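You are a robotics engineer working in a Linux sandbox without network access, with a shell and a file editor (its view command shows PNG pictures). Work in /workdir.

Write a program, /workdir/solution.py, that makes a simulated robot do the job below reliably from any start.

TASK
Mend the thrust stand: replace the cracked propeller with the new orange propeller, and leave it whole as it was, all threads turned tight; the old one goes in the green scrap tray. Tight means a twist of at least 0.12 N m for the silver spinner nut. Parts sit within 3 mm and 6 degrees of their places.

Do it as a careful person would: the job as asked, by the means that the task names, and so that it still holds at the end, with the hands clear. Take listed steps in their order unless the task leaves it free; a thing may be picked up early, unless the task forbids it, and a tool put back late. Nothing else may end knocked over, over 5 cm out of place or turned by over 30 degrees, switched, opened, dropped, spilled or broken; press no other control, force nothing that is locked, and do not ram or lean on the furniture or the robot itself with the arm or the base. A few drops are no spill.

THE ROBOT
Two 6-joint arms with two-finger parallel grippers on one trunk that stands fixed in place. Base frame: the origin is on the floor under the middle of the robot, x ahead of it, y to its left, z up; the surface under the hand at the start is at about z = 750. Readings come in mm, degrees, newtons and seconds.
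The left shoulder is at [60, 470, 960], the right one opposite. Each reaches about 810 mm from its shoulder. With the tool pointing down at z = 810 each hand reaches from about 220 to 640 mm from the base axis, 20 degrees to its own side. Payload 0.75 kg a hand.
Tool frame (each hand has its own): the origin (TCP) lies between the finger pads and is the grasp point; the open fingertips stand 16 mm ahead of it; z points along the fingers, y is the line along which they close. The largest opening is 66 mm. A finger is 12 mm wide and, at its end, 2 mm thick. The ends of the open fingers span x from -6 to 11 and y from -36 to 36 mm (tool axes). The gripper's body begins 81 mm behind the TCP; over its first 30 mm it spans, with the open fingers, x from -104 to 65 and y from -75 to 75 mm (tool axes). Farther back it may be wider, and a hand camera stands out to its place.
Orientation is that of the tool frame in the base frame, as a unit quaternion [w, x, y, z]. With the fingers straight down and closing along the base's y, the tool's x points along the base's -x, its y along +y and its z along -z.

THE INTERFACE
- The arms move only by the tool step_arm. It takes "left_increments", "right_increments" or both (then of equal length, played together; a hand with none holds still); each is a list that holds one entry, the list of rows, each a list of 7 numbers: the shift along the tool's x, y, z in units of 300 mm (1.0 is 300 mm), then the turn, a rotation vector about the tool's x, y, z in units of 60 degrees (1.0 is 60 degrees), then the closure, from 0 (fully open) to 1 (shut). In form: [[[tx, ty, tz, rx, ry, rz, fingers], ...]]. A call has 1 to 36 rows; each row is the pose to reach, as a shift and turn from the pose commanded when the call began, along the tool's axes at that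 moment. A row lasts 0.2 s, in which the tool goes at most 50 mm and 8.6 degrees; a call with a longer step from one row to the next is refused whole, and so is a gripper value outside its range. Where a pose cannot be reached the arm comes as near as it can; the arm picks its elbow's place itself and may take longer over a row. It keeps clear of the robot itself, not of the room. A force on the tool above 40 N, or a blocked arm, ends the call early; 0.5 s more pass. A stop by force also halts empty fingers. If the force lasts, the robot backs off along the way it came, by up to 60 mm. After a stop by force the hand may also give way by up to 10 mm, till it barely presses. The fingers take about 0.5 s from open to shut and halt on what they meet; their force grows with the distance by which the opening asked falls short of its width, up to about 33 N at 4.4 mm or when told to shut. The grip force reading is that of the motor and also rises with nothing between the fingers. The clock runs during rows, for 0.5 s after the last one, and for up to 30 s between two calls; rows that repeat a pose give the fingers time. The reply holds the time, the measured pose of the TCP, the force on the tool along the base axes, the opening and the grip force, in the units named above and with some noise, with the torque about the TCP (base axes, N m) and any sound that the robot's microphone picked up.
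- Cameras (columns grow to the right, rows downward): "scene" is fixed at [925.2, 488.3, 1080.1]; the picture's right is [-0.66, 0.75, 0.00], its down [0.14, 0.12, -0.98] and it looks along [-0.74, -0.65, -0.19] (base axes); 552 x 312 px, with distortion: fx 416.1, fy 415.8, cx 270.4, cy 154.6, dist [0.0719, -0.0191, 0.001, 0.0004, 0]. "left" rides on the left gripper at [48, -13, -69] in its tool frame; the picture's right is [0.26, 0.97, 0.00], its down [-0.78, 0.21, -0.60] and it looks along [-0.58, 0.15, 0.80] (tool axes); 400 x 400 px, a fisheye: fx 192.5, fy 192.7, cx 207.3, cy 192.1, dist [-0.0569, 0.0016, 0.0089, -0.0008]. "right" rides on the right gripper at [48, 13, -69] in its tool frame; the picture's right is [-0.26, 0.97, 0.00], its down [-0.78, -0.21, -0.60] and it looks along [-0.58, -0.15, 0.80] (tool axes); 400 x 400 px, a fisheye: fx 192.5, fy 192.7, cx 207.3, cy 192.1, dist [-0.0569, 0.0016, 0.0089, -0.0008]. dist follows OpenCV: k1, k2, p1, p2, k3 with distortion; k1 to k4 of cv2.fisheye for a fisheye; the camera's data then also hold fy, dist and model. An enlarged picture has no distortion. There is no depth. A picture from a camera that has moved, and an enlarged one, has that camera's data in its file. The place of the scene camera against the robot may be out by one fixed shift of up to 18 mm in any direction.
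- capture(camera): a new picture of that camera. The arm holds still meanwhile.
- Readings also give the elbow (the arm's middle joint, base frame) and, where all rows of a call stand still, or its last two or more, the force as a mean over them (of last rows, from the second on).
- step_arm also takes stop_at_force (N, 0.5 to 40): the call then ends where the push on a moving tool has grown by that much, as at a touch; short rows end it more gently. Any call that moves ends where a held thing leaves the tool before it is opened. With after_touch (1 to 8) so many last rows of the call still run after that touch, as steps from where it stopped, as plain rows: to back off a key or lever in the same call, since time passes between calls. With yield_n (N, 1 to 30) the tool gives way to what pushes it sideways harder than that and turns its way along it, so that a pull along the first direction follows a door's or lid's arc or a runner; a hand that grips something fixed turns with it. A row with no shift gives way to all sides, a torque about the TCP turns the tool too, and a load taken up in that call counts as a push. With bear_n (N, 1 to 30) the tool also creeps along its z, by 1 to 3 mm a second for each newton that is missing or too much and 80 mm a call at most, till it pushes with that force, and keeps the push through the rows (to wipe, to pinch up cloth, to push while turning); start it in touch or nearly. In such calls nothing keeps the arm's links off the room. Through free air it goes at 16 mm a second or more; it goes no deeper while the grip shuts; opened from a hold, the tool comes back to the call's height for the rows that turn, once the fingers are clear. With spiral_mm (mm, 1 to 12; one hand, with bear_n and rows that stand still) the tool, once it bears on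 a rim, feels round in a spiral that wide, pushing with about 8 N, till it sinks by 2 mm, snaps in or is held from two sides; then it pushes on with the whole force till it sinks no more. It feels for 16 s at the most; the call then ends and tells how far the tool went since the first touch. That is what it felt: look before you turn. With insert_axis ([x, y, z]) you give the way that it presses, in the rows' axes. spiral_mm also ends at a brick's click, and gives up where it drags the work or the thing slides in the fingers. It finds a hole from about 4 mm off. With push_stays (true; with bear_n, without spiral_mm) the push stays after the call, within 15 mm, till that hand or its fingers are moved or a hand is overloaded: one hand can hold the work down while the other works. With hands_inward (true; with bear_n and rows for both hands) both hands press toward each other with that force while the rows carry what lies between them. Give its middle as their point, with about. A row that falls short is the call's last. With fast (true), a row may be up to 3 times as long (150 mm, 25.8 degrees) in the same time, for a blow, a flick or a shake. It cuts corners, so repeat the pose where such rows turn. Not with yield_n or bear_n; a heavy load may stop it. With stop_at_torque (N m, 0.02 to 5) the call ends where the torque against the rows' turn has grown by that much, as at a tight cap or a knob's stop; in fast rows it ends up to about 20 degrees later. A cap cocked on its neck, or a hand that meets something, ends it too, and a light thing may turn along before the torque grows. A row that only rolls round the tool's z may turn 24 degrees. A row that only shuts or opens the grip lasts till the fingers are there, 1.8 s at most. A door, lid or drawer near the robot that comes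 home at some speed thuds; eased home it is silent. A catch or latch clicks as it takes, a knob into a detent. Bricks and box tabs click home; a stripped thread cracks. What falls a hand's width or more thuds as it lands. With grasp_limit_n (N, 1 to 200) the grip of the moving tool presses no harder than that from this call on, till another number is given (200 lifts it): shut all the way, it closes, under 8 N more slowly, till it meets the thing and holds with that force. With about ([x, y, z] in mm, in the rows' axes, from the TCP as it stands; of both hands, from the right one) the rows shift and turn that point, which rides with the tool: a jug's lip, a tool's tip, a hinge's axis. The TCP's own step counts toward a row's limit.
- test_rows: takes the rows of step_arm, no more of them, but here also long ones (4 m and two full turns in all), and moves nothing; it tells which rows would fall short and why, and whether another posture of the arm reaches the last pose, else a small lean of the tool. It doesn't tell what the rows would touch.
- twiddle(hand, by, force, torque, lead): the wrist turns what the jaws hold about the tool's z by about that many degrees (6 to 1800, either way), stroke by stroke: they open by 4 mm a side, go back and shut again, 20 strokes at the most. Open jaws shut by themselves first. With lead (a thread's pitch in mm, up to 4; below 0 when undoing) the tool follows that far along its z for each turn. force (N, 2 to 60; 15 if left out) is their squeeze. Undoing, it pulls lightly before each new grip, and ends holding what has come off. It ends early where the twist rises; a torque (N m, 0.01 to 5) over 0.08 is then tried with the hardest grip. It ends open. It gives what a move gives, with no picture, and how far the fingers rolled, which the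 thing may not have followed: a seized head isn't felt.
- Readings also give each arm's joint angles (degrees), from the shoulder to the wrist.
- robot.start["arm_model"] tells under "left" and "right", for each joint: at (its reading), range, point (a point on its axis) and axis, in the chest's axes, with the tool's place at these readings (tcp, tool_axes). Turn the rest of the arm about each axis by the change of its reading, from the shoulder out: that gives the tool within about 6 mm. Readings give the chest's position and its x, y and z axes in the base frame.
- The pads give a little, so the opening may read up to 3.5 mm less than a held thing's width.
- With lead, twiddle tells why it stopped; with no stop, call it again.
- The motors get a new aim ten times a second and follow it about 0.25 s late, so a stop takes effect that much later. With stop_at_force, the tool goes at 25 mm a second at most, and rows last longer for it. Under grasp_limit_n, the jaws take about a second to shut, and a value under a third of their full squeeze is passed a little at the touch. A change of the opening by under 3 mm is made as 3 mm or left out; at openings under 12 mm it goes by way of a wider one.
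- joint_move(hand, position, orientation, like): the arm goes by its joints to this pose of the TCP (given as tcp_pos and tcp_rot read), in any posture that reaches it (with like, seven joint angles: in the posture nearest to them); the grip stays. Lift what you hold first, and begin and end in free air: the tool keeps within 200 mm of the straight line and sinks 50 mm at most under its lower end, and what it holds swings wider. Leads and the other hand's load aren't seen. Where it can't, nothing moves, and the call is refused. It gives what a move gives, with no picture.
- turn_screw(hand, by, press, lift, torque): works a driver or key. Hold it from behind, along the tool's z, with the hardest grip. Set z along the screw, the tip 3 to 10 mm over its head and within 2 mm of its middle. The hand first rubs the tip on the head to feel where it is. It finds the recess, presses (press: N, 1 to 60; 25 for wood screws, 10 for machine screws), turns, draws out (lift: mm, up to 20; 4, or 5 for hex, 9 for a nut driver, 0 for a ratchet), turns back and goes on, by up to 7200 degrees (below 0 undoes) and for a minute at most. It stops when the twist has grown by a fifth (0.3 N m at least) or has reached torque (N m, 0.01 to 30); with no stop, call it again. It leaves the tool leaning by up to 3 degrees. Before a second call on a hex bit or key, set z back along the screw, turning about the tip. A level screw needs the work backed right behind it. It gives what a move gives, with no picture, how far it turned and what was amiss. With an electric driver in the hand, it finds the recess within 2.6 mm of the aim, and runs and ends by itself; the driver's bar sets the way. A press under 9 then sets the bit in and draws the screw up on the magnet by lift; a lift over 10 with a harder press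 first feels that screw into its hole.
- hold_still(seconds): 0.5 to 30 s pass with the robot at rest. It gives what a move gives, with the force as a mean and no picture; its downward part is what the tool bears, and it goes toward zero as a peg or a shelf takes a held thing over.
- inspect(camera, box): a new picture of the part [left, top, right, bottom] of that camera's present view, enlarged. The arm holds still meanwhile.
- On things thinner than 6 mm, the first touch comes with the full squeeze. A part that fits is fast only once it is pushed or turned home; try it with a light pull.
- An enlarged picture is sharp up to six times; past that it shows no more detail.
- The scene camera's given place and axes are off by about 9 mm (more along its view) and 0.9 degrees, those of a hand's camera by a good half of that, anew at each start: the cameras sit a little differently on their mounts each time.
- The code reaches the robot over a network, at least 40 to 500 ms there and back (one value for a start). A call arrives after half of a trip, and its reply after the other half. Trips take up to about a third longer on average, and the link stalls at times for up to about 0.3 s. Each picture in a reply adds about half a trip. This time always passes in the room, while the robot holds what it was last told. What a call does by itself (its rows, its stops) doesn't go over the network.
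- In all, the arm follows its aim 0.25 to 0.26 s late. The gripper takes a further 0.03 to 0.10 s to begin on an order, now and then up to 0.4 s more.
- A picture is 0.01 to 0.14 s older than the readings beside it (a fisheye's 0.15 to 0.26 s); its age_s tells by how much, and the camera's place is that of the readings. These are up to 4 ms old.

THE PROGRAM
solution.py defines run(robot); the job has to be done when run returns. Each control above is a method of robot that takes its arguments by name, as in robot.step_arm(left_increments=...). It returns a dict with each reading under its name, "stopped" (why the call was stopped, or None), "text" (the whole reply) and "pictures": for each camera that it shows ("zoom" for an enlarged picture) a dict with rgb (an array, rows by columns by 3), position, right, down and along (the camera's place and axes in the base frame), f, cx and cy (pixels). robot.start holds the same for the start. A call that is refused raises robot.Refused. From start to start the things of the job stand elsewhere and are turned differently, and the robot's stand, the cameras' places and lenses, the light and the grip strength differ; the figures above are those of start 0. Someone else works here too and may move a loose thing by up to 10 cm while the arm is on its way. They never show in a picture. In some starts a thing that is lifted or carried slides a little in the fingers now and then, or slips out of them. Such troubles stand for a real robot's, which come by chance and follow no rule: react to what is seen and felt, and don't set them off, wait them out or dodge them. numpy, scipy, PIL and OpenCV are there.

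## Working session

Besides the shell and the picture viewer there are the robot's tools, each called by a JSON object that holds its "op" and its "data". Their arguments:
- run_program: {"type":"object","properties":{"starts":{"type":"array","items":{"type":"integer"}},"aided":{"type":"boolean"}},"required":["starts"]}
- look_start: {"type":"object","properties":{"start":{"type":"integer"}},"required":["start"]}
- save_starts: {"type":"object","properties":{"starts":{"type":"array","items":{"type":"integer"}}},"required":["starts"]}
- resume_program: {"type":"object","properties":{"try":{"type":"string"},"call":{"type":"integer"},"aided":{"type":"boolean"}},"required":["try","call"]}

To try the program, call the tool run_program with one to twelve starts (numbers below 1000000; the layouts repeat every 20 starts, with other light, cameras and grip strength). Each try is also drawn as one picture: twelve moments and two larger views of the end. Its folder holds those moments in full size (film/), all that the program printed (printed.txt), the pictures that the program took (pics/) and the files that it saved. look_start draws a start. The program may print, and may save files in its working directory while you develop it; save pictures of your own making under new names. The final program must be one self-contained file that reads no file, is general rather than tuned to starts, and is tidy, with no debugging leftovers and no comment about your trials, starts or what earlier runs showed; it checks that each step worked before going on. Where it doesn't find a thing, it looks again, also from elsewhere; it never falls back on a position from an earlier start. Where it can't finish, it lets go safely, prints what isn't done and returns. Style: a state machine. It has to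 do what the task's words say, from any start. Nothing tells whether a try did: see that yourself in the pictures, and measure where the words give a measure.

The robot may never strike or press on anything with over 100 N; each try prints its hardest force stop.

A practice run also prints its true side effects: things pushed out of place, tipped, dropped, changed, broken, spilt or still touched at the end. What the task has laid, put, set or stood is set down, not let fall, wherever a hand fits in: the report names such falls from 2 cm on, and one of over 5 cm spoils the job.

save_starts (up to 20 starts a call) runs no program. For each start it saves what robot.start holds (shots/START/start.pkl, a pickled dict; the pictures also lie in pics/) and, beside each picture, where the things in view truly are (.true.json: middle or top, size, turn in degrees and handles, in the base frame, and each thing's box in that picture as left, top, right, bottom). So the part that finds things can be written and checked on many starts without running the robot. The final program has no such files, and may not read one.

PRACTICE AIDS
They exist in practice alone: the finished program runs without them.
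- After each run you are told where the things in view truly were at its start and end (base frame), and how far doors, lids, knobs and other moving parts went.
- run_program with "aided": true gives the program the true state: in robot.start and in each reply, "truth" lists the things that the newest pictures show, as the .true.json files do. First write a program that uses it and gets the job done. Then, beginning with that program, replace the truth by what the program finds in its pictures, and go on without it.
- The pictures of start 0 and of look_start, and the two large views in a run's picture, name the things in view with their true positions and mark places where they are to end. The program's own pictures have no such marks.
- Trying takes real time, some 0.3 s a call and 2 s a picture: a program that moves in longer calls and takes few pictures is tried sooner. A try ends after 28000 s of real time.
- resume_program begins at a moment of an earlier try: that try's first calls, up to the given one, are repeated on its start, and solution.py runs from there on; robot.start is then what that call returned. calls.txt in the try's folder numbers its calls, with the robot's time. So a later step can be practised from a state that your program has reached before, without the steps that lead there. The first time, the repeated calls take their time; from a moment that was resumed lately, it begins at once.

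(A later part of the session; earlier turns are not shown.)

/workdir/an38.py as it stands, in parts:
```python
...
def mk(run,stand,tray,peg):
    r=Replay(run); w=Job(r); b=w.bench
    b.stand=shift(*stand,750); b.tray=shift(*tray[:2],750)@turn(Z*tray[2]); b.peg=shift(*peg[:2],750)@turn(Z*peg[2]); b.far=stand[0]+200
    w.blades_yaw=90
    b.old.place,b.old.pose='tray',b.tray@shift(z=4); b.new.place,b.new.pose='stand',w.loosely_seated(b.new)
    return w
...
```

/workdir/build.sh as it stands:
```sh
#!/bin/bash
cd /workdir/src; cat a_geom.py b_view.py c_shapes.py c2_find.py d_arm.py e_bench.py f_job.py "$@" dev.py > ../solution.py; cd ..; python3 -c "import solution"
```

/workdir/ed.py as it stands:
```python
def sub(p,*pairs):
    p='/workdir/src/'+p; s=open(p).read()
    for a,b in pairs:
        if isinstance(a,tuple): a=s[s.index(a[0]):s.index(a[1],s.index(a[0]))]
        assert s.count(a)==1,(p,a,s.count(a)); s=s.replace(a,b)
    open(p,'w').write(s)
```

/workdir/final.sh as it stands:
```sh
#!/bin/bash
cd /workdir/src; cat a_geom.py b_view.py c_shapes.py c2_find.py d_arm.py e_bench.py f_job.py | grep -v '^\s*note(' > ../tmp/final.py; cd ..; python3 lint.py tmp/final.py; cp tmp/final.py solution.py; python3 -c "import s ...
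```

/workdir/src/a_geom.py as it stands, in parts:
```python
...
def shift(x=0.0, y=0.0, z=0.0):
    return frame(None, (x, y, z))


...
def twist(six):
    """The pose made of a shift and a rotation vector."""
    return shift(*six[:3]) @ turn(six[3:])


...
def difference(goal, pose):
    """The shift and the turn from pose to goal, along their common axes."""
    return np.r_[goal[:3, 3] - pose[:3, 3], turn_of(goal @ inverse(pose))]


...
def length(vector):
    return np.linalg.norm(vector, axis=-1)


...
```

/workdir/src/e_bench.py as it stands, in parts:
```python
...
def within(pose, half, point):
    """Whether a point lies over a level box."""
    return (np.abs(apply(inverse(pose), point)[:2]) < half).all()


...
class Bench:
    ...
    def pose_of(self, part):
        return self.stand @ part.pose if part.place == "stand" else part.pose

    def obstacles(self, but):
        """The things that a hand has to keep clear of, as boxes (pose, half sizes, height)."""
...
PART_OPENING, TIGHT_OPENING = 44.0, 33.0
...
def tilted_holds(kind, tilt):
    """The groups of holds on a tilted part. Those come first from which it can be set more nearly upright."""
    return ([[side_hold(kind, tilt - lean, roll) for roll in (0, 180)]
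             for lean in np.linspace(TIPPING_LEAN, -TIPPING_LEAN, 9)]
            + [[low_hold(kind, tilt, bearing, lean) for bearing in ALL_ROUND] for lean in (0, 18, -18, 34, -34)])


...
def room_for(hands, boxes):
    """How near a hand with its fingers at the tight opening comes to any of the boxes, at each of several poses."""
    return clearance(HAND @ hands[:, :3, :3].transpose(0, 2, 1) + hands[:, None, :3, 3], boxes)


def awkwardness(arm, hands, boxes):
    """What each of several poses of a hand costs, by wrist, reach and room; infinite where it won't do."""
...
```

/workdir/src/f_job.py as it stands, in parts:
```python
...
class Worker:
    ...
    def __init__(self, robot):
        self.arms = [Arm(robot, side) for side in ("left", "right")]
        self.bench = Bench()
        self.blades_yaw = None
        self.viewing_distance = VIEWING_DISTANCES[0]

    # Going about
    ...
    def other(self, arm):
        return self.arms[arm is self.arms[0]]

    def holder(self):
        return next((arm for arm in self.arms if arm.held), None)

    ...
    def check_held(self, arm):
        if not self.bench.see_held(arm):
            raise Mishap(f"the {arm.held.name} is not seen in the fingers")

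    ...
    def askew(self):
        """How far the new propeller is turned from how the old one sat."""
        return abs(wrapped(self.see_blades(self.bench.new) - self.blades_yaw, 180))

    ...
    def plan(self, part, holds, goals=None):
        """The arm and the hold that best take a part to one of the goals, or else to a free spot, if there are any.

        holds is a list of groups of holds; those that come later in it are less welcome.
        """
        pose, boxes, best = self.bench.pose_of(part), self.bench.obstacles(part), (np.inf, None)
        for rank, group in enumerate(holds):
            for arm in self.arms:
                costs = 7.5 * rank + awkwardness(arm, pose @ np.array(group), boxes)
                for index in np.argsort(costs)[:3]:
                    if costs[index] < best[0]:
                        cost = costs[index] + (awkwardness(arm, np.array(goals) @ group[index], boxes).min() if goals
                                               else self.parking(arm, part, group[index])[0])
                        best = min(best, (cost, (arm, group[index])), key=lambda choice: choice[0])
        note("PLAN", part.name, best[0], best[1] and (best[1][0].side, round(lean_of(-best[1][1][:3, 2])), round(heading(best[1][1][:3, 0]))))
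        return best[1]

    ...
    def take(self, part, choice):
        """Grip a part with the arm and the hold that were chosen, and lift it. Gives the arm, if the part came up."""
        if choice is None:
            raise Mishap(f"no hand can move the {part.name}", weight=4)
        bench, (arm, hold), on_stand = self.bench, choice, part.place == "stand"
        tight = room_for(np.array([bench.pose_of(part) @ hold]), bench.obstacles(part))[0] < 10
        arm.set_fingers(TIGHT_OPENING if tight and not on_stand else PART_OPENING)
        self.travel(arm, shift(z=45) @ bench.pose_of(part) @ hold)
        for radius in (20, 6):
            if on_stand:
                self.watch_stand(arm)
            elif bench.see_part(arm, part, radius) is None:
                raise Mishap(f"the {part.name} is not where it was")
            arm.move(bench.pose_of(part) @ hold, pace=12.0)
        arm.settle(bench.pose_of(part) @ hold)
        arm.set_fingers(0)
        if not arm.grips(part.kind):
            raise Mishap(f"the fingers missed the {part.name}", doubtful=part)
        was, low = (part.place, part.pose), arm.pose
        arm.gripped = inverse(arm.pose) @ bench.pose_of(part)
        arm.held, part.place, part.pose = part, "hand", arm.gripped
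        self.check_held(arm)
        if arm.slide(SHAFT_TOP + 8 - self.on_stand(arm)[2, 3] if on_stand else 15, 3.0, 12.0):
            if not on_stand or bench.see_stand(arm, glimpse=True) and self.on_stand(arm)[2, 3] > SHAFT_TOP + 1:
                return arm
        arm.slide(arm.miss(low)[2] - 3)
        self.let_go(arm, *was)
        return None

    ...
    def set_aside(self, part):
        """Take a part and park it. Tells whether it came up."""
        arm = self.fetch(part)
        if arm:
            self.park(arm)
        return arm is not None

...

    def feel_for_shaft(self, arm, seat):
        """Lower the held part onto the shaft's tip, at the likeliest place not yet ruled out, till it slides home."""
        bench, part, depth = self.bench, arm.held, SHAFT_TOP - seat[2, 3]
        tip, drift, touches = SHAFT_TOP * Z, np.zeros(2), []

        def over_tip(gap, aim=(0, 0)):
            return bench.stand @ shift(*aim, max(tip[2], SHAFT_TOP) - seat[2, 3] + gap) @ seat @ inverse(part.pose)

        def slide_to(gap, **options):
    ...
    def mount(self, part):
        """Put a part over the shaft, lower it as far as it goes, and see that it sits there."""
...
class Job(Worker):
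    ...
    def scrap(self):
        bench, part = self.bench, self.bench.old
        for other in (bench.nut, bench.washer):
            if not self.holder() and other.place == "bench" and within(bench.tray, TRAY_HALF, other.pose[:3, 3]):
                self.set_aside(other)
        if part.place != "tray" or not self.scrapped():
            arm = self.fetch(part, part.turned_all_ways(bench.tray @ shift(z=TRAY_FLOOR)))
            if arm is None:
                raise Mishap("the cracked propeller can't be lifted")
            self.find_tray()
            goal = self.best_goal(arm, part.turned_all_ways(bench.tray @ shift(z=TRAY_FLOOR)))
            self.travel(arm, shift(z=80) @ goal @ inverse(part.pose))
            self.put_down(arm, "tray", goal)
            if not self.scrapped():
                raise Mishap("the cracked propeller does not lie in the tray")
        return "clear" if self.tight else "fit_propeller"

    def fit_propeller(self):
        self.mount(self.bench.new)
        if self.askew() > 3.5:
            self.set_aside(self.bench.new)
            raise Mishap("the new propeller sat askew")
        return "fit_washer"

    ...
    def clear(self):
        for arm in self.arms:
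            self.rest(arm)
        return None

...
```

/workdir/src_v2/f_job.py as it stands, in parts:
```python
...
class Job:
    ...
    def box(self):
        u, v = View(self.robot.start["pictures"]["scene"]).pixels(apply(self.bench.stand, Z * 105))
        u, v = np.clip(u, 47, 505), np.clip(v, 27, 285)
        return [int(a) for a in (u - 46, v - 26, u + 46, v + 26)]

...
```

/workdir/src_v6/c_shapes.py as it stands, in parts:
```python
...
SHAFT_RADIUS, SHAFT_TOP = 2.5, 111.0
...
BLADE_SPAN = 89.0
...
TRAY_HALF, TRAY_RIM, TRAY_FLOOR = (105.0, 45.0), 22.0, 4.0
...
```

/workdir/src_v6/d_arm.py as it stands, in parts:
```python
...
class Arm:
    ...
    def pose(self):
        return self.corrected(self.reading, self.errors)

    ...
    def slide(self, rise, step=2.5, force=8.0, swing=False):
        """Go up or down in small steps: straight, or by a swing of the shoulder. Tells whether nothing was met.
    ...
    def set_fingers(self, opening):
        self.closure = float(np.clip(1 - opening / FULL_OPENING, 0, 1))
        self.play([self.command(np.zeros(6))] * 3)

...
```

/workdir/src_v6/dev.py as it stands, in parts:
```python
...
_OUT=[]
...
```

```bash
cd /workdir; s=110; sed -n '/===== fit_nut/,$p' runs/035_start$s/notes.txt | grep -v "    #\|slide\|^see_stand\|^match\|  turn\|^GOAL\|^$\|PECK" | cut -c1-150 | awk '/settle/{n++; if(n>5 && n%9) next} !/settle/{n=0} {print}' | head -90; echo; grep "FOUND spinner\|PLAN spinner" runs/035_start109/notes.txt | head -4; grep -n "MISHAP scrap" -B8 runs/035_start109/notes.txt | cut -c1-140; for s in 101 112; do grep "FOUND spinner\|PLAN spinner" runs/035_start$s/notes.txt; done
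```

```text
===== fit_nut
fit_resting nut 0.75 90 [241.56 134.56 750.56   0.06   0.07 -86.59]
FOUND spinner nut [241.08 143.   761.5   66.76  70.86 -66.76]
PLAN spinner nut 422.29 ('left', 127, 0)
fit_resting nut 0.82 90.00 [240.29 134.83 750.88   0.06   0.06 -87.81]
!#401 None ["left hand out of reach, approached as far as the arm can: row 5 (row 5: the arm would meet the robot's body; short by 8.0 mm and 0.0 degr
fit_resting nut 0.63 90.00 [240.58 134.27 750.17   0.02   0.02 -87.6 ]
!#403 None ["left hand out of reach, approached as far as the arm can: row 1 (row 1: the arm would meet the robot's body; short by 7.0 mm and 1.0 degr
  settle [ -1.71   3.78 -12.12   0.85   0.22   0.05] 2.70 12.12
!#404 None ["left hand out of reach, approached as far as the arm can: row 1 (row 1: the arm would meet the robot's body; short by 8.0 mm and 1.0 degr
  settle [ -1.71   3.88 -12.12   0.85   0.22   0.05] 2.58 12.12
!#405 None ["left hand out of reach, approached as far as the arm can: row 1 (row 1: the arm would meet the robot's body; short by 8.0 mm and 1.0 degr
  settle [ -1.71   3.88 -12.12   0.85   0.22   0.05] 2.58 12.12
!#406 None ["left hand out of reach, approached as far as the arm can: row 1 (row 1: the arm would meet the robot's body; short by 7.0 mm and 1.0 degr
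  settle [ -1.81   3.88 -12.12   0.85   0.22   0.05] 2.49 12.12
!#407 None ["left hand out of reach, approached as far as the arm can: row 1 (row 1: the arm would meet the robot's body; short by 8.0 mm and 1.0 degr
  settle [ -1.81   3.97 -12.12   0.85   0.22   0.05] 2.38 12.12
!#408 None ["left hand out of reach, approached as far as the arm can: row 1 (row 1: the arm would meet the robot's body; short by 8.0 mm and 1.0 degr
  settle [ -1.81   3.97 -12.12   0.85   0.22   0.05] 2.38 12.12
!#409 None ["left hand out of reach, approached as far as the arm can: row 1 (row 1: the arm would meet the robot's body; short by 8.0 mm and 1.0 degr
  settle [ -1.81   3.97 -12.12   0.85   0.22   0.05] 2.38 12.12
!#410 None ["left hand out of reach, approached as far as the arm can: row 1 (row 1: the arm would meet the robot's body; short by 8.0 mm and 1.0 degr
  settle [ -1.82   4.27 -12.21   0.85   0.22   0.05] 2.17 12.21
!#411 None ["left hand out of reach, approached as far as the arm can: row 1 (row 1: the arm would meet the robot's body; short by 8.0 mm and 1.0 degr
  settle [ -1.76   4.34 -12.25   1.06   0.21   0.05] 2.22 12.25
!#412 None ["left hand out of reach, approached as far as the arm can: row 1 (row 1: the arm would meet the robot's body; short by 9.0 mm and 1.0 degr
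  settle [ -1.76   4.34 -12.25   1.06   0.21   0.05] 2.22 12.25
!#413 None ["left hand out of reach, approached as far as the arm can: row 1 (row 1: the arm would meet the robot's body; short by 9.0 mm and 1.0 degr
  settle [ -1.76   4.44 -12.25   1.06   0.21   0.05] 2.16 12.25
!#414 None ["left hand out of reach, approached as far as the arm can: row 1 (row 1: the arm would meet the robot's body; short by 10.0 mm and 1.0 deg
  settle [ -1.78   4.43 -12.25   1.03   0.19  -0.03] 2.14 12.25
!#415 None ["left hand out of reach, approached as far as the arm can: row 1 (row 1: the arm would meet the robot's body; short by 8.0 mm and 1.0 degr
  settle [ -1.88   4.39 -12.22   0.95   0.11  -0.  ] 2.05 12.22
!#416 None ["left hand out of reach, approached as far as the arm can: row 1 (row 1: the arm would meet the robot's body; short by 8.0 mm and 1.0 degr
  settle [ -1.88   4.39 -12.22   0.95   0.11  -0.  ] 2.05 12.22
!#417 None ["left hand out of reach, approached as far as the arm can: row 1 (row 1: the arm would meet the robot's body; short by 7.0 mm and 1.0 degr
  settle [ -1.88   4.39 -12.22   0.95   0.11  -0.  ] 2.05 12.22
!#418 None ["left hand out of reach, approached as far as the arm can: row 1 (row 1: the arm would meet the robot's body; short by 8.0 mm and 1.0 degr
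  settle [ -1.88   4.49 -12.22   0.95   0.11  -0.  ] 2.00 12.22
!#419 None ["left hand out of reach, approached as far as the arm can: row 1 (row 1: the arm would meet the robot's body; short by 9.0 mm and 1.0 degr
  settle [ -1.88   4.49 -12.22   0.95   0.11  -0.  ] 2.00 12.22
!#420 None ["left hand out of reach, approached as far as the arm can: row 1 (row 1: the arm would meet the robot's body; short by 9.0 mm and 1.0 degr
  settle [ -1.88   4.49 -12.22   0.95   0.11  -0.  ] 2.00 12.22
!#421 None ["left hand out of reach, approached as far as the arm can: row 1 (row 1: the arm would meet the robot's body; short by 9.0 mm and 1.0 degr
  settle [ -1.88   4.49 -12.22   0.95   0.11  -0.  ] 2.00 12.22
!#422 None ["left hand out of reach, approached as far as the arm can: row 1 (row 1: the arm would meet the robot's body; short by 8.0 mm and 1.0 degr
  settle [ -1.88   4.49 -12.22   0.95   0.11  -0.  ] 2.00 12.22
!#423 None ["left hand out of reach, approached as far as the arm can: row 1 (row 1: the arm would meet the robot's body; short by 8.0 mm and 1.0 degr
  settle [ -1.89   4.59 -12.32   0.95   0.11  -0.01] 2.01 12.32
!#424 None ["left hand out of reach, approached as far as the arm can: row 1 (row 1: the arm would meet the robot's body; short by 9.0 mm and 1.0 degr
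  settle [ -1.89   4.59 -12.32   0.95   0.11  -0.01] 2.01 12.32
!#425 None ["left hand out of reach, approached as far as the arm can: row 1 (row 1: the arm would meet the robot's body; short by 7.0 mm and 1.0 degr
  settle [ -1.89   4.59 -12.32   0.95   0.11  -0.01] 2.01 12.32
!#426 None ["left hand out of reach, approached as far as the arm can: row 1 (row 1: the arm would meet the robot's body; short by 8.0 mm and 1.0 degr
  settle [ -1.89   4.59 -12.32   0.95   0.11  -0.01] 2.01 12.32
!#427 None ["left hand out of reach, approached as far as the arm can: row 1 (row 1: the arm would meet the robot's body; short by 8.0 mm and 1.0 degr
  settle [ -1.94   4.63 -12.35   1.1    0.11   0.  ] 1.95 12.35
!#428 None ["left hand out of reach, approached as far as the arm can: row 1 (row 1: the arm would meet the robot's body; short by 9.0 mm and 1.0 degr
  settle [ -1.94   4.73 -12.35   1.1    0.11   0.  ] 1.95 12.35
!#429 None ["left hand out of reach, approached as far as the arm can: row 1 (row 1: the arm would meet the robot's body; short by 10.0 mm and 1.0 deg
  settle [ -1.94   4.73 -12.35   1.1    0.11   0.  ] 1.95 12.35
!#430 None ["left hand out of reach, approached as far as the arm can: row 1 (row 1: the arm would meet the robot's body; short by 9.0 mm and 1.0 degr
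  settle [ -1.94   4.73 -12.35   1.1    0.11   0.  ] 1.95 12.35
!#431 None ["left hand out of reach, approached as far as the arm can: row 1 (row 1: the arm would meet the robot's body; short by 8.0 mm and 1.0 degr
  settle [ -1.94   4.73 -12.35   1.1    0.11   0.  ] 1.95 12.35
!#432 None ["left hand out of reach, approached as far as the arm can: row 1 (row 1: the arm would meet the robot's body; short by 9.0 mm and 1.0 degr
  settle [ -1.94   4.73 -12.35   1.1    0.11   0.  ] 1.95 12.35
!#433 None ["left hand out of reach, approached as far as the arm can: row 1 (row 1: the arm would meet the robot's body; short by 9.0 mm and 1.0 degr
MISHAP fit_nut the left hand does not come to rest in its place
===== recover
===== fit_nut
fit_resting nut 0.66 90 [243.06 134.75 750.18   0.03   0.03 -86.76]
fit_resting nut 0.74 90 [241.66 136.01 751.16   0.11   0.11 -87.25]
FOUND spinner nut [241.32 144.4  761.5   67.26  70.56 -67.26]
PLAN spinner nut 422.22 ('left', 127, 0)
fit_resting nut 0.80 90.00 [240.27 136.03 750.58   0.06   0.07 -87.83]
!#458 None ["left hand out of reach, approached as far as the arm can: row 5 (row 5: the arm would meet the robot's body; short by 5.0 mm and 0.0 degr
fit_resting nut 0.55 90.00 [240.67 135.67 749.69  -0.    -0.   -87.82]
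!#460 None ["left hand out of reach, approached as far as the arm can: row 1 (row 1: the arm would meet the robot's body; short by 9.0 mm and 1.0 degr
  settle [ -3.15   3.38 -11.52   0.92   0.21  -0.32] 1.65 11.52
!#461 None ["left hand out of reach, approached as far as the arm can: row 1 (row 1: the arm would meet the robot's body; short by 8.0 mm and 1.0 degr
  settle [ -3.11   3.47 -11.52   0.97   0.16  -0.21] 1.50 11.52
!#462 None ["left hand out of reach, approached as far as the arm can: row 1 (row 1: the arm would meet the robot's body; short by 8.0 mm and 1.0 degr
  settle [ -3.21   3.56 -11.61   0.97   0.16  -0.21] 1.34 11.61
!#463 None ["left hand out of reach, approached as far as the arm can: row 1 (row 1: the arm would meet the robot's body; short by 9.0 mm and 1.0 degr
  settle [ -3.     3.77 -11.72   0.99   0.19  -0.14] 1.25 11.72
!#464 None ["left hand out of reach, approached as far as the arm can: row 1 (row 1: the arm would meet the robot's body; short by 8.0 mm and 1.0 degr
  settle [ -3.01   3.92 -11.74   1.07   0.21  -0.31] 1.05 11.74
!#465 None ["left hand out of reach, approached as far as the arm can: row 1 (row 1: the arm would meet the robot's body; short by 9.0 mm and 1.0 degr
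  settle [ -3.01   3.92 -11.74   1.07   0.21  -0.31] 1.05 11.74

PLAN spinner nut 55.40 ('right', 0, -90)
FOUND spinner nut [343.67 -72.44 785.03 -32.89 105.19  23.46]
FOUND spinner nut [344.32 -71.84 785.03 -32.72 105.23  23.34]
PLAN spinner nut inf None
257-    #232 inspect right
258-see_stand right False 0.85 177 tilt [0.1  0.17] z 750.32 moved [ 0.07  0.11 -0.06]
259-  settle [-2.26  0.38 -0.86 -0.01  0.37  0.01] 2.22 0.86
260-  settle [-0.27  0.19 -0.75 -0.01 -0.27  0.17] 0.37 0.75
261-    T#235 old:(375, -20, 840, -90, 0)
262-    #236 inspect right
263-fit_part propeller 1.50 0.70 37 [-0.5   0.37  0.15  0.29 -0.45  0.  ]
264-fit_part propeller 12 0.70 37 [-0.5   0.37  0.16  0.3  -0.47  0.  ]
265:MISHAP scrap the cracked propeller is not seen in the fingers
PLAN spinner nut 53.69 ('right', 0, -90)
FOUND spinner nut [268.82 -11.82 781.1  -20.94  88.22  20.94]
FOUND spinner nut [268.16 -11.93 781.1  -21.33  88.15  21.33]
PLAN spinner nut 394.34 ('right', 108, 0)
FOUND spinner nut [421.4  -98.26 761.5  -56.92  76.34  56.92]
PLAN spinner nut 35.62 ('right', 81, 180)
FOUND spinner nut [456.62  56.46 755.9  -33.57  34.88  83.08]
PLAN spinner nut 29.81 ('left', 7, 0)
PLAN spinner nut 67.95 ('left', 0, 0)
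PLAN spinner nut 57.48 ('right', 0, -90)
FOUND spinner nut [ 400.74 -102.59  785.03  125.62   40.42  -89.6 ]
FOUND spinner nut [ 400.91 -102.34  785.03  125.81   40.15  -89.74]
PLAN spinner nut 150.21 ('right', 84, -60)
FOUND spinner nut [317.9  -42.26 755.9   17.25  41.67 -42.69]
PLAN spinner nut 61.52 ('right', 63, 0)
FOUND spinner nut [315.94 -43.3  750.     0.     0.   -59.81]
PLAN spinner nut 70.66 ('right', 0, -30)
```

```bash
cd /workdir; s=110; grep -n "met something" -B14 runs/035_start$s/notes.txt | cut -c1-260; grep -n "SHARE_NEEDED =" src/*.py; cat runs/03[0-5]_start*/notes.txt | grep "^fit_part propeller 1.50" | awk '{print int($4*20)/20}' | sort | uniq -c;  cat runs/03[0-5]_start*/notes.txt | grep "^fit_part propeller 0.50" | awk '{print int($4*20)/20}' | sort | uniq -c; cat runs/03[0-5]_start*/notes.txt | grep "^fit_part propeller" | awk '$4<0.76' | cut -c1-110
```

```text
690-    #503 inspect right
691-see_stand right False 0.94 220 tilt [-0.    0.01] z 749.94 moved [-0.02 -0.04  0.02]
692-===== fit_nut
693-    #507 inspect left
694-fit_resting nut 0.80 90 [241.69 134.66 750.87   0.08   0.08 -87.18]
695-FOUND spinner nut [241.31 143.06 761.5   67.2   70.59 -67.2 ]
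696-PLAN spinner nut 422.66 ('left', 127, 0)
697-    #512 inspect left
698-fit_resting nut 0.83 90.00 [240.26 135.86 750.94   0.06   0.06 -87.62]
699-    T#513 nut:(246, 128, 761, -3, 90)
700-    #514 inspect left
701-fit_resting nut 0.62 90.00 [244.07 135.36 749.88  -0.01  -0.01 -89.49]
702-    T#515 nut:(245, 128, 761, -3, 90)
703-!#515 stopped in row 3 (left hand): the force on the tool passed its limit at 40 N (the readings are from after the stop); the commanded pose is now the measured one ['stops so far: 1, the hardest at 40 N', 'stopped in row 3 (left hand): the force on the t
704:MISHAP fit_nut the left arm met something in its way
src/c_shapes.py:141:SHARE_NEEDED = {"nut": 0.6, "washer": 0.7, "propeller": 0.7}
      1 0.65
     12 0.7
     12 0.75
      9 0.8
     20 0.85
     55 0.9
     52 0.95
     40 1
      1 0.15
      1 0.2
      3 0.25
      2 0.3
      6 0.35
      3 0.4
      1 0.45
      1 0.5
      4 0.75
     10 0.8
     42 0.85
     83 0.9
    113 0.95
     15 1
fit_part propeller 1.50 0.75 40 [ 0.44 -0.39  0.48 -0.32  0.54  0.  ]
fit_part propeller 1.50 0.73 38 [-0.6  -0.05  0.73 -0.04 -0.14  0.  ]
fit_part propeller 1.50 0.74 39 [-0.25  0.36  0.61  0.57 -0.47  0.  ]
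fit_part propeller 0.50 0.36 31 [ 18.7   15.96 -36.47  -0.03  -0.     0.  ]
fit_part propeller 12 0.36 31 [ 19.11  15.86 -36.65  -1.04  -1.77  -0.  ]
fit_part propeller 1.50 0.73 38 [-0.75  0.26  1.59 -0.54  0.64  0.  ]
fit_part propeller 0.50 0.37 32 [ 12.17  18.76 -26.95  -0.09  -0.03   0.  ]
fit_part propeller 12 0.37 32 [ 13.19  18.63 -26.59  -0.39   2.84  -0.2 ]
fit_part propeller 1.50 0.75 38 [ 0.31 -0.04  0.42 -0.43  0.53  0.  ]
fit_part propeller 0.50 0.29 23 [ 11.39   9.16 -22.57   0.03   0.01   0.  ]
fit_part propeller 12 0.33 28 [  2.47   9.12 -26.24  11.95 -13.19   0.75]
fit_part propeller 1.50 0.73 37 [ 0.22 -0.37  0.79 -0.32  0.61  0.  ]
fit_part propeller 1.50 0.73 37 [-1.23 -0.3   1.73 -0.31  0.29  0.  ]
fit_part propeller 1.50 0.72 39 [-0.05 -0.01  0.7   0.22 -0.49 -0.  ]
fit_part propeller 1.50 0.74 39 [-0.33  0.29  0.36  0.28 -0.36  0.  ]
fit_part propeller 1.50 0.68 36 [ 0.46 -0.18  3.46 -0.28  0.18  0.  ]
fit_part propeller 12 0.68 36 [ 0.46 -0.18  3.46 -0.3   0.19  0.  ]
fit_part propeller 1.50 0.72 38 [ 0.48 -0.01  0.32 -0.1   0.38  0.  ]
fit_part propeller 1.50 0.75 39 [-0.61 -0.22  1.17  0.44 -0.25  0.  ]
fit_part propeller 0.50 0.54 45 [12.9   1.36 22.8   0.05 -0.04 -0.  ]
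fit_part propeller 0.50 0.35 27 [-11.91   5.55 -34.38  -0.01  -0.     0.  ]
fit_part propeller 0.50 0.33 21 [-12.69   4.52 -37.89  -0.01   0.     0.  ]
fit_part propeller 0.50 0.41 34 [  3.04   1.77 -36.69  -0.09   0.02  -0.  ]
fit_part propeller 12 0.37 31 [  3.11   1.74 -37.62  -0.68  -0.1    0.  ]
fit_part propeller 0.50 0.40 33 [  2.76  18.75 -32.56   0.21   0.03   0.  ]
fit_part propeller 12 0.39 33 [ 0.68 18.8  -7.16  2.25  4.63 -0.81]
fit_part propeller 0.50 0.33 28 [12.15  2.85  4.6  -0.09  0.    0.  ]
fit_part propeller 12 0.39 33 [ 13.8    2.75 -11.35  -8.72  13.12   0.3 ]
fit_part propeller 0.50 0.42 34 [  1.08   4.23 -30.52  -0.08   0.09   0.  ]
fit_part propeller 12 0.41 33 [  0.84   4.72 -19.58  -2.12  -1.27   0.  ]
fit_part propeller 0.50 0.16 12 [-14.62  -7.52  17.08  -0.05  -0.05  -0.  ]
fit_part propeller 12 0.27 22 [ 11.17 -16.9    8.46  -6.28  -6.07   0.42]
fit_part propeller 0.50 0.38 32 [ 24.     3.16 -32.72   0.19  -0.02   0.  ]
fit_part propeller 12 0.46 38 [ 22.92   3.86 -28.68   7.84   0.49  -0.51]
fit_part propeller 0.50 0.37 31 [ 17.01   5.51 -19.27   0.02  -0.06   0.  ]
fit_part propeller 12 0.44 36 [ 16.98   6.05 -18.38   3.65  -1.38   0.  ]
fit_part propeller 0.50 0.23 18 [ 11.3    8.55 -20.12   0.04   0.03   0.  ]
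fit_part propeller 12 0.42 35 [  5.76  10.88 -34.05  12.7  -11.73   0.07]
fit_part propeller 0.50 0.25 17 [12.07  3.94 15.49  0.   -0.    0.  ]
fit_part propeller 12 0.43 36 [10.98  3.21 13.67 -6.02 14.   -0.56]
fit_part propeller 1.50 0.73 38 [ 0.28  0.02  0.66 -0.39  0.41 -0.  ]
fit_part propeller 1.50 0.73 37 [-0.09  0.37  0.66 -0.28 -0.25  0.  ]
fit_part propeller 0.50 0.25 20 [ 10.58   7.82 -15.11   0.05   0.01   0.  ]
fit_part propeller 12 0.35 29 [  3.97  10.77 -33.71  12.14 -11.53   0.04]
fit_part propeller 0.50 0.38 27 [13.14  4.51 11.63  0.02 -0.02 -0.  ]
fit_part propeller 12 0.45 38 [10.16  3.99 21.09 -6.98 20.18 -0.93]
fit_part propeller 0.50 0.75 63 [ 0.24  0.17  0.58 -0.04  0.13 -0.  ]
fit_part propeller 1.50 0.70 37 [-0.5   0.37  0.15  0.29 -0.45  0.  ]
fit_part propeller 12 0.70 37 [-0.5   0.37  0.16  0.3  -0.47  0.  ]
fit_part propeller 0.50 0.45 39 [ 14.68  17.66 -41.85   0.05  -0.03   0.  ]
fit_part propeller 12 0.50 42 [ 10.35  17.99 -22.63   0.91  -8.67   0.67]
fit_part propeller 1.50 0.74 40 [ 0.    0.38  2.18 -0.11  0.63  0.  ]
```

```bash
cd /workdir; python3 - <<'E'
from ed import sub
sub('c_shapes.py',('"propeller": 0.7}','"propeller": 0.62}'))
sub('f_job.py',
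('''        self.blades_yaw = None
''','''        self.blades_yaw = None
        self.tried = []
'''),
('''        holds is a list of groups of holds; those that come later in it are less welcome.
''','''        holds is a list of groups of holds. Those that come later in it are less welcome, as are those that just failed.
'''),
('''                costs = 7.5 * rank + awkwardness(arm, pose @ np.array(group), boxes)
''','''                hands = pose @ np.array(group)
                costs = 7.5 * rank + awkwardness(arm, hands, boxes)
                for failed in self.tried:
                    costs += [20 * (length(difference(hand, failed)) < 12) for hand in hands]
'''),
('''        arm.set_fingers(TIGHT_OPENING if tight and not on_stand else PART_OPENING)
''','''        self.tried.append(bench.pose_of(part) @ hold)
        arm.set_fingers(TIGHT_OPENING if tight and not on_stand else PART_OPENING)
'''),
('''        self.check_held(arm)
        if arm.slide(SHAFT_TOP + 8''','''        self.check_held(arm)
        self.tried.clear()
        if arm.slide(SHAFT_TOP + 8'''),
('''    def feel_for_shaft(self, arm, seat):''','''    def make_room(self, pose, half):
        """Set the nut and the washer aside if they have fallen within a level box."""
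        for part in (self.bench.nut, self.bench.washer):
            if not self.holder() and part.place == "bench" and within(pose, half, part.pose[:3, 3]):
                self.set_aside(part)

    def feel_for_shaft(self, arm, seat):'''),
('''        for other in (bench.nut, bench.washer):
            if not self.holder() and other.place == "bench" and within(bench.tray, TRAY_HALF, other.pose[:3, 3]):
                self.set_aside(other)
''','''        self.make_room(bench.tray, TRAY_HALF)
'''),
('''        self.mount(self.bench.new)
        if self.askew() > 3.5:
''','''        self.make_room(self.bench.stand, (75, BLADE_SPAN + 30))
        self.mount(self.bench.new)
        if self.askew() > 3.5:
'''),
)
E
./build.sh; python3 - <<'E'
from an38 import *
w=mk('034_start110',(375,-20),(454,-200,-24),(389,109,17)); b=w.bench; n=b.nut; n.place='bench'; b.new.place='peg'; b.new.pose=b.peg@shift(z=18); b.washer.place='lost'
n.pose=twist(np.array([343.67,-72.44,785.03,-32.89,105.19,23.46]))
print(w.plan(n,tilted_holds('nut',109)) is not None, S._OUT[-1])
w=mk('034_start110',(325,80),(323,-115,30),(404,230,19)); b=w.bench; n=b.nut; n.place='bench'
n.pose=twist(np.array([241.08,143.,761.5,66.76,70.86,-66.76]))
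for k in range(5):
    c=w.plan(n,tilted_holds('nut',90)); print(S._OUT[-1], room_for(np.array([n.pose@c[1]]),b.obstacles(n))); w.tried.append(n.pose@c[1])
E
```

```text
True PLAN spinner nut 137.17 ('right', 128, 0)
PLAN spinner nut 416.83 ('left', 127, 0) [8.54]
PLAN spinner nut 436.83 ('left', 127, 0) [8.54]
PLAN spinner nut 456.83 ('left', 127, 0) [8.54]
PLAN spinner nut 476.83 ('left', 127, 0) [8.54]
PLAN spinner nut 496.83 ('left', 127, 0) [8.54]
```

```bash
cd /workdir; rm -rf src_v7; cp -r src src_v7; ./final.sh; awk 'length>120{print FILENAME": "FNR}' solution.py; sed -n 19,125p solution.py; grep -n "note\|_tb" solution.py
```

```text
unused local blueness green
unused local roughness red
unused local roughness blue
undefined set()
1976 solution.py
class Mishap(Exception):
    """A step did not work. It may if it is begun again, or if the job goes back to the state named in retry.

    weight tells how much of the job's patience it uses up; doubtful is a part that may no longer be in its place.
    """

    def __init__(self, what, retry=None, weight=1, doubtful=None):
        super().__init__(what)
        self.retry, self.weight, self.doubtful = retry, weight, doubtful


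# ---------------------------------------------------------------- geometry

def frame(rotation=None, position=(0, 0, 0)):
    pose = np.eye(4)
    pose[:3, 3] = position
    if rotation is not None:
        pose[:3, :3] = rotation
    return pose


def shift(x=0.0, y=0.0, z=0.0):
    return frame(None, (x, y, z))


def turn(vector):
    """The pose that turns by a rotation vector."""
    return frame(Rotation.from_rotvec(vector, degrees=True).as_matrix())


def twist(six):
    """The pose made of a shift and a rotation vector."""
    return shift(*six[:3]) @ turn(six[3:])


def turn_of(pose):
    return Rotation.from_matrix(pose[:3, :3]).as_rotvec(degrees=True)


def untwist(pose):
    return np.r_[pose[:3, 3], turn_of(pose)]


def inverse(pose):
    return frame(pose[:3, :3].T, -pose[:3, :3].T @ pose[:3, 3])


def apply(pose, points):
    return np.asarray(points, float) @ pose[:3, :3].T + pose[:3, 3]


def difference(goal, pose):
    """The shift and the turn from pose to goal, along their common axes."""
    return np.r_[goal[:3, 3] - pose[:3, 3], turn_of(goal @ inverse(pose))]


def displaced(pose, six):
    """The pose shifted, and turned about its own origin, along the outer axes."""
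    return frame(turn(six[3:])[:3, :3] @ pose[:3, :3], pose[:3, 3] + six[:3])


def length(vector):
    return np.linalg.norm(vector, axis=-1)


def unit(vector):
    vector = np.asarray(vector, float)
    return vector / np.maximum(length(vector), 1e-9)[..., None]


def heading(vector):
    return np.degrees(np.arctan2(vector[1], vector[0]))


def wrapped(angle, period=360.0):
    return (angle + period / 2) % period - period / 2


def lean_of(axis):
    """How far an axis leans from the vertical."""
    return np.degrees(np.arccos(np.clip(axis[2], -1, 1)))


def from_axes(columns, position):
    return frame(Rotation.from_matrix(np.array(columns, float).T).as_matrix(), position)


def grid(radius, step):
    steps = np.arange(-(radius // step), radius // step + 1) * step
    return np.stack(np.meshgrid(steps, steps), -1).reshape(-1, 2)


def ramp(value, low, high):
    return np.clip((value - low) / (high - low), 0, 1)


def jacobian(function, at, step=1e-2):
    value = function(at)
    return value, np.array([(function(at + step * e) - value) / step for e in np.eye(len(at))]).T


# ---------------------------------------------------------------- pictures

class View:
    """A picture, its lens and the camera's pose."""

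    def __init__(self, picture):
```

```bash
cd /workdir; sed -n 75,160p src/c_shapes.py; sed -n 1,105p src/c2_find.py
```

```text
def behind_part(eye, points, kind, margin=0.0):
    """Which points are hidden by a part; all is in the part's frame."""
    hidden = behind_drums(eye, points, [(r + margin, foot, top) for r, foot, top in BODIES[kind]])
    if kind == "propeller":
        sight = eye - points
        crossing = np.abs(points + sight * (4.5 - points[:, 2:]) / sight[:, 2:])
        width = np.interp(crossing[:, 0], (7, 10, 30, 50, 89, 93), (0, 5, 11, 12, 7, 0))
        hidden |= (crossing[:, 1] < width) & (points[:, 2] < 4)
    return hidden


def part_screen(pose, kind):
    """Tells which points are hidden by a part at this pose; all is in the camera's frame."""
    to_part = inverse(pose)
    return lambda points: behind_part(to_part[:3, 3], apply(to_part, points), kind, 0.8)


def plate_outline(eye, mirrors=0.0):
    return slab(eye, PLATE_HALF, 3.0, PLATE_TOP, 1.6, BLUISH, mirrors)


def placed(pose, outline):
    """An outline carried into the frame in which its shape has this pose."""
    rotation = pose[:3, :3].T
    return np.c_[apply(pose, outline[:, :3]), outline[:, 3:6] @ rotation, outline[:, 6:9] @ rotation, outline[:, 9:]]


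def placed_shape(pose, kind):
    """The shape of a part that has this pose."""
    to_part = inverse(pose)
    return lambda eye: placed(pose, OUTLINES[kind](apply(to_part, eye)))


def dome_outline(eye):
    """The silhouette of the nut's dome: it is that of the rings in its profile."""
    rings = np.vstack([circle(radius, z, ANY, 40) for radius, z in DOME])
    sight = turn(Z * heading(eye)) @ turn(Y * lean_of(unit(eye - KNURL_TOP * Z)))
    flat = apply(inverse(sight), rings[:, :3] - eye)
    corners = rings[cv2.convexHull((flat[:, :2] / flat[:, 2:]).astype(np.float32), returnPoints=False)[:, 0], :3]
    sides = np.roll(corners, -1, 0) - corners
    return np.vstack([line(corner, corner + side, corner - KNURL_TOP * Z, ANY, int(length(side) // 1.5) + 1)
                      for corner, side in zip(corners, sides)])


def nut_outline(eye):
    """The knurl's ribs show their crests at its sides, and their mean radius between them."""
    radius = RADIUS["nut"]
    knurl = np.vstack([drum(eye, radius, KNURL_FOOT, KNURL_TOP), arc(eye, radius, KNURL_TOP, True)])
    knurl[:, :2] *= 1 - 0.035 * (unit(knurl[:, :2]) @ unit(eye[:2]))[:, None] ** 2
    ends = np.vstack([dome_outline(eye), drum(eye, COLLAR_RADIUS, 0, KNURL_FOOT)])
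    return np.vstack([knurl[~behind_drums(eye, knurl[:, :3], BODIES["nut"][1:])],
                      ends[~behind_drums(eye, ends[:, :3], BODIES["nut"][:1])]])


def ring_outline(eye, kind="washer"):
    radius, height = RADIUS[kind], HEIGHT[kind]
    face = height if eye[2] > 0 else 0
    return np.vstack([drum(eye, radius, 0, height), arc(eye, radius, face, True), circle(BORE_RADIUS, face, ANY, 16)])


def hub_outline(eye):
    hub = ring_outline(eye, "propeller")
    return hub[(hub[:, 2] == HEIGHT["propeller"]) | (np.abs(hub[:, 1]) > 5)]


OUTLINES = {"nut": nut_outline, "washer": ring_outline, "propeller": hub_outline}
SHARE_NEEDED = {"nut": 0.6, "washer": 0.7, "propeller": 0.62}


def stand_shape(stack):
    """The stand's shape with these parts on its shaft (kind: pose in the stand's frame)."""
    motor = [(18.85, 47.6, 52.1), (13.8, 58.1, 80.5), (8.0, 80.5, 85.0), (SHAFT_RADIUS, 85.0, SHAFT_TOP)]

    def shape(eye):
        edges = [plate_outline(eye, 0.35), arc(eye, 18.85, 52.1, False, np.negative(BLUE)),
                 arc(eye, 18.85, 47.6, True, np.negative(BLUE)), drum(eye, 13.8, 58.1, 80.5, DARK),
                 drum(eye, 8.0, 81.0, 85.0, np.negative(DARK), 32),
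                 flanks(eye, SHAFT_RADIUS, 95.0, SHAFT_TOP - 1), arc(eye, SHAFT_RADIUS, SHAFT_TOP - 1, False, ANY, 16)]
        edges += [placed_shape(pose, kind)(eye) for kind, pose in stack.items() if kind != "nut"]
        outline = np.vstack(edges)
        hidden = behind_drums(eye, outline[:, :3], motor)
        for kind, pose in stack.items():
            hidden |= behind_part(apply(inverse(pose), eye), apply(inverse(pose), outline[:, :3]), kind)
        return outline[~hidden]
    return shape


# ---------------------------------------------------------------- finding things from afar
# A picture is laid flat on the level of a thing's top and searched for its plan by colour.
# Colours are logarithms, taken against the colour of the bench.

def orangeness(red, green, blue):
    return ramp(red - green, 0.13, 0.3) * ramp(green - blue, 0.05, 0.25)


def greenness(red, green, blue):
    return ramp(green - np.maximum(red, blue), 0.12, 0.3)


def slatiness(red, green, blue):
    return ramp(blue - red, 0.2, 0.36) * ramp(blue - green, 0.1, 0.2)


def blueness(red, green, blue):
    return ramp(blue - red, 0.25, 1.1)


def roughness(red, green, blue):
    """Fine detail that runs every way, as on the nut but not at a shadow's edge."""
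    fine = cv2.GaussianBlur(green, (0, 0), 0.8) - cv2.GaussianBlur(green, (0, 0), 2.0)
    slopes = np.gradient(fine)
    xx, xy, yy = (cv2.GaussianBlur(slopes[i] * slopes[j], (0, 0), 2.5) for i, j in ((0, 0), (0, 1), (1, 1)))
    weakest = np.sqrt(np.maximum(xx + yy - np.hypot(xx - yy, 2 * xy), 0) / 2)
    return ramp(weakest / np.median(weakest[weakest > 0]), 2, 6)


def box_plan(half):
    return lambda x, y: np.maximum(np.abs(x) - half[0], np.abs(y) - half[1])


def disc_plan(radius):
    return lambda x, y: np.hypot(x, y) - radius


def blades_plan(x, y):
    return np.maximum(np.abs(y) - np.interp(np.abs(x), (0, 14, 45, 89), (9, 5, 9, 4)), np.abs(x) - BLADE_SPAN)


def level_point(point):
    """The point on the bench under this one."""
    return np.array([point[0], point[1], BENCH_Z])


def square(radius, step):
    """The points of a level square, as rows by columns by 3."""
    steps = np.arange(-(radius // step), radius // step + 1) * step
    return np.stack(np.broadcast_arrays(steps[:, None], steps, 0.0), -1)


def lay_flat(view, points):
    """The picture's colours at a square of points, and which of the points it shows."""
    local = apply(inverse(view.pose), points)
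    colours = view.sample(cv2.GaussianBlur(view.rgb, (0, 0), 0.7), view.project(local))
    seen = view.shows(local.reshape(-1, 3)).reshape(points.shape[:2]) & (local[..., 2] > 0.42 * length(local))
    return np.moveaxis(np.log(colours + 8), -1, 0), seen


def coloured(view, points, colour):
    """How much each of a square of points has a colour, and which of the points the picture shows."""
    bench, seen = lay_flat(view, level_point(view.pose[:3, 3] + 50 * view.pose[:3, 2]) + square(200, 8.0))
    bench = bench[:, seen]
    white = np.median(bench[:, bench.sum(0) >= np.median(bench.sum(0))], axis=1)
    colours, seen = lay_flat(view, points)
    return (colour(*(colours - white[:, None, None])) * seen).astype(np.float32), seen


# For each kind of thing: its colour, its plan (how far a point lies outside it), its radius,
# the height at which that plan lies, and the score from which a match counts.
Look = namedtuple("Look", "colour plan size height needed")
LOOKS = {"stand": Look(slatiness, box_plan(PLATE_HALF), 85, PLATE_TOP, 0.15),
         "tray": Look(greenness, box_plan(TRAY_HALF), 115, TRAY_RIM - 2, 0.3),
         "propeller": Look(orangeness, blades_plan, BLADE_SPAN, 4.5, 0.25),
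         "washer": Look(blueness, disc_plan(11), 11, 7, 0.1),
         "nut": Look(roughness, disc_plan(12), 12, 12, 0.15)}


def match(view, kind, middle, radius, shunned=(), far=np.inf):
    """The level pose, within radius of middle, in which a thing best fits the picture, if it does.

    shunned lists look-alikes, as (place, distance to keep from it). The search ends at x = far.
    """
    colour, plan, size, height, needed = LOOKS[kind]
    step, band = (3.0, 14.0) if size > 20 else (1.0, 6.0)
    points = middle + square(radius + size, step)
    image = coloured(view, points + height * Z, colour)[0]
    allowed = (length(points - middle) <= radius) & (points[..., 0] < far)
    for place, distance in shunned:
        allowed &= length(points[..., :2] - place[:2]) > distance
    best = (None, needed)
    for yaw in np.arange(-90, 90, 3 if size > 20 else 180):
        outside = plan(*np.moveaxis(apply(turn(Z * -yaw), square(size + band, step)), -1, 0)[:2])
        inner, outer = ramp(-outside, -step / 2, step / 2), (outside > step / 2) & (outside < band)
        kernel = (inner / inner.sum() - outer / outer.sum()).astype(np.float32)
        scores = cv2.filter2D(image, -1, kernel, borderType=cv2.BORDER_CONSTANT) * allowed
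        if scores.max() > best[1]:
            best = (shift(*points.reshape(-1, 3)[scores.argmax()]) @ turn(Z * yaw), scores.max())
    note("match", kind, None if best[0] is None else untwist(best[0]), best[1])
    return best[0]
```

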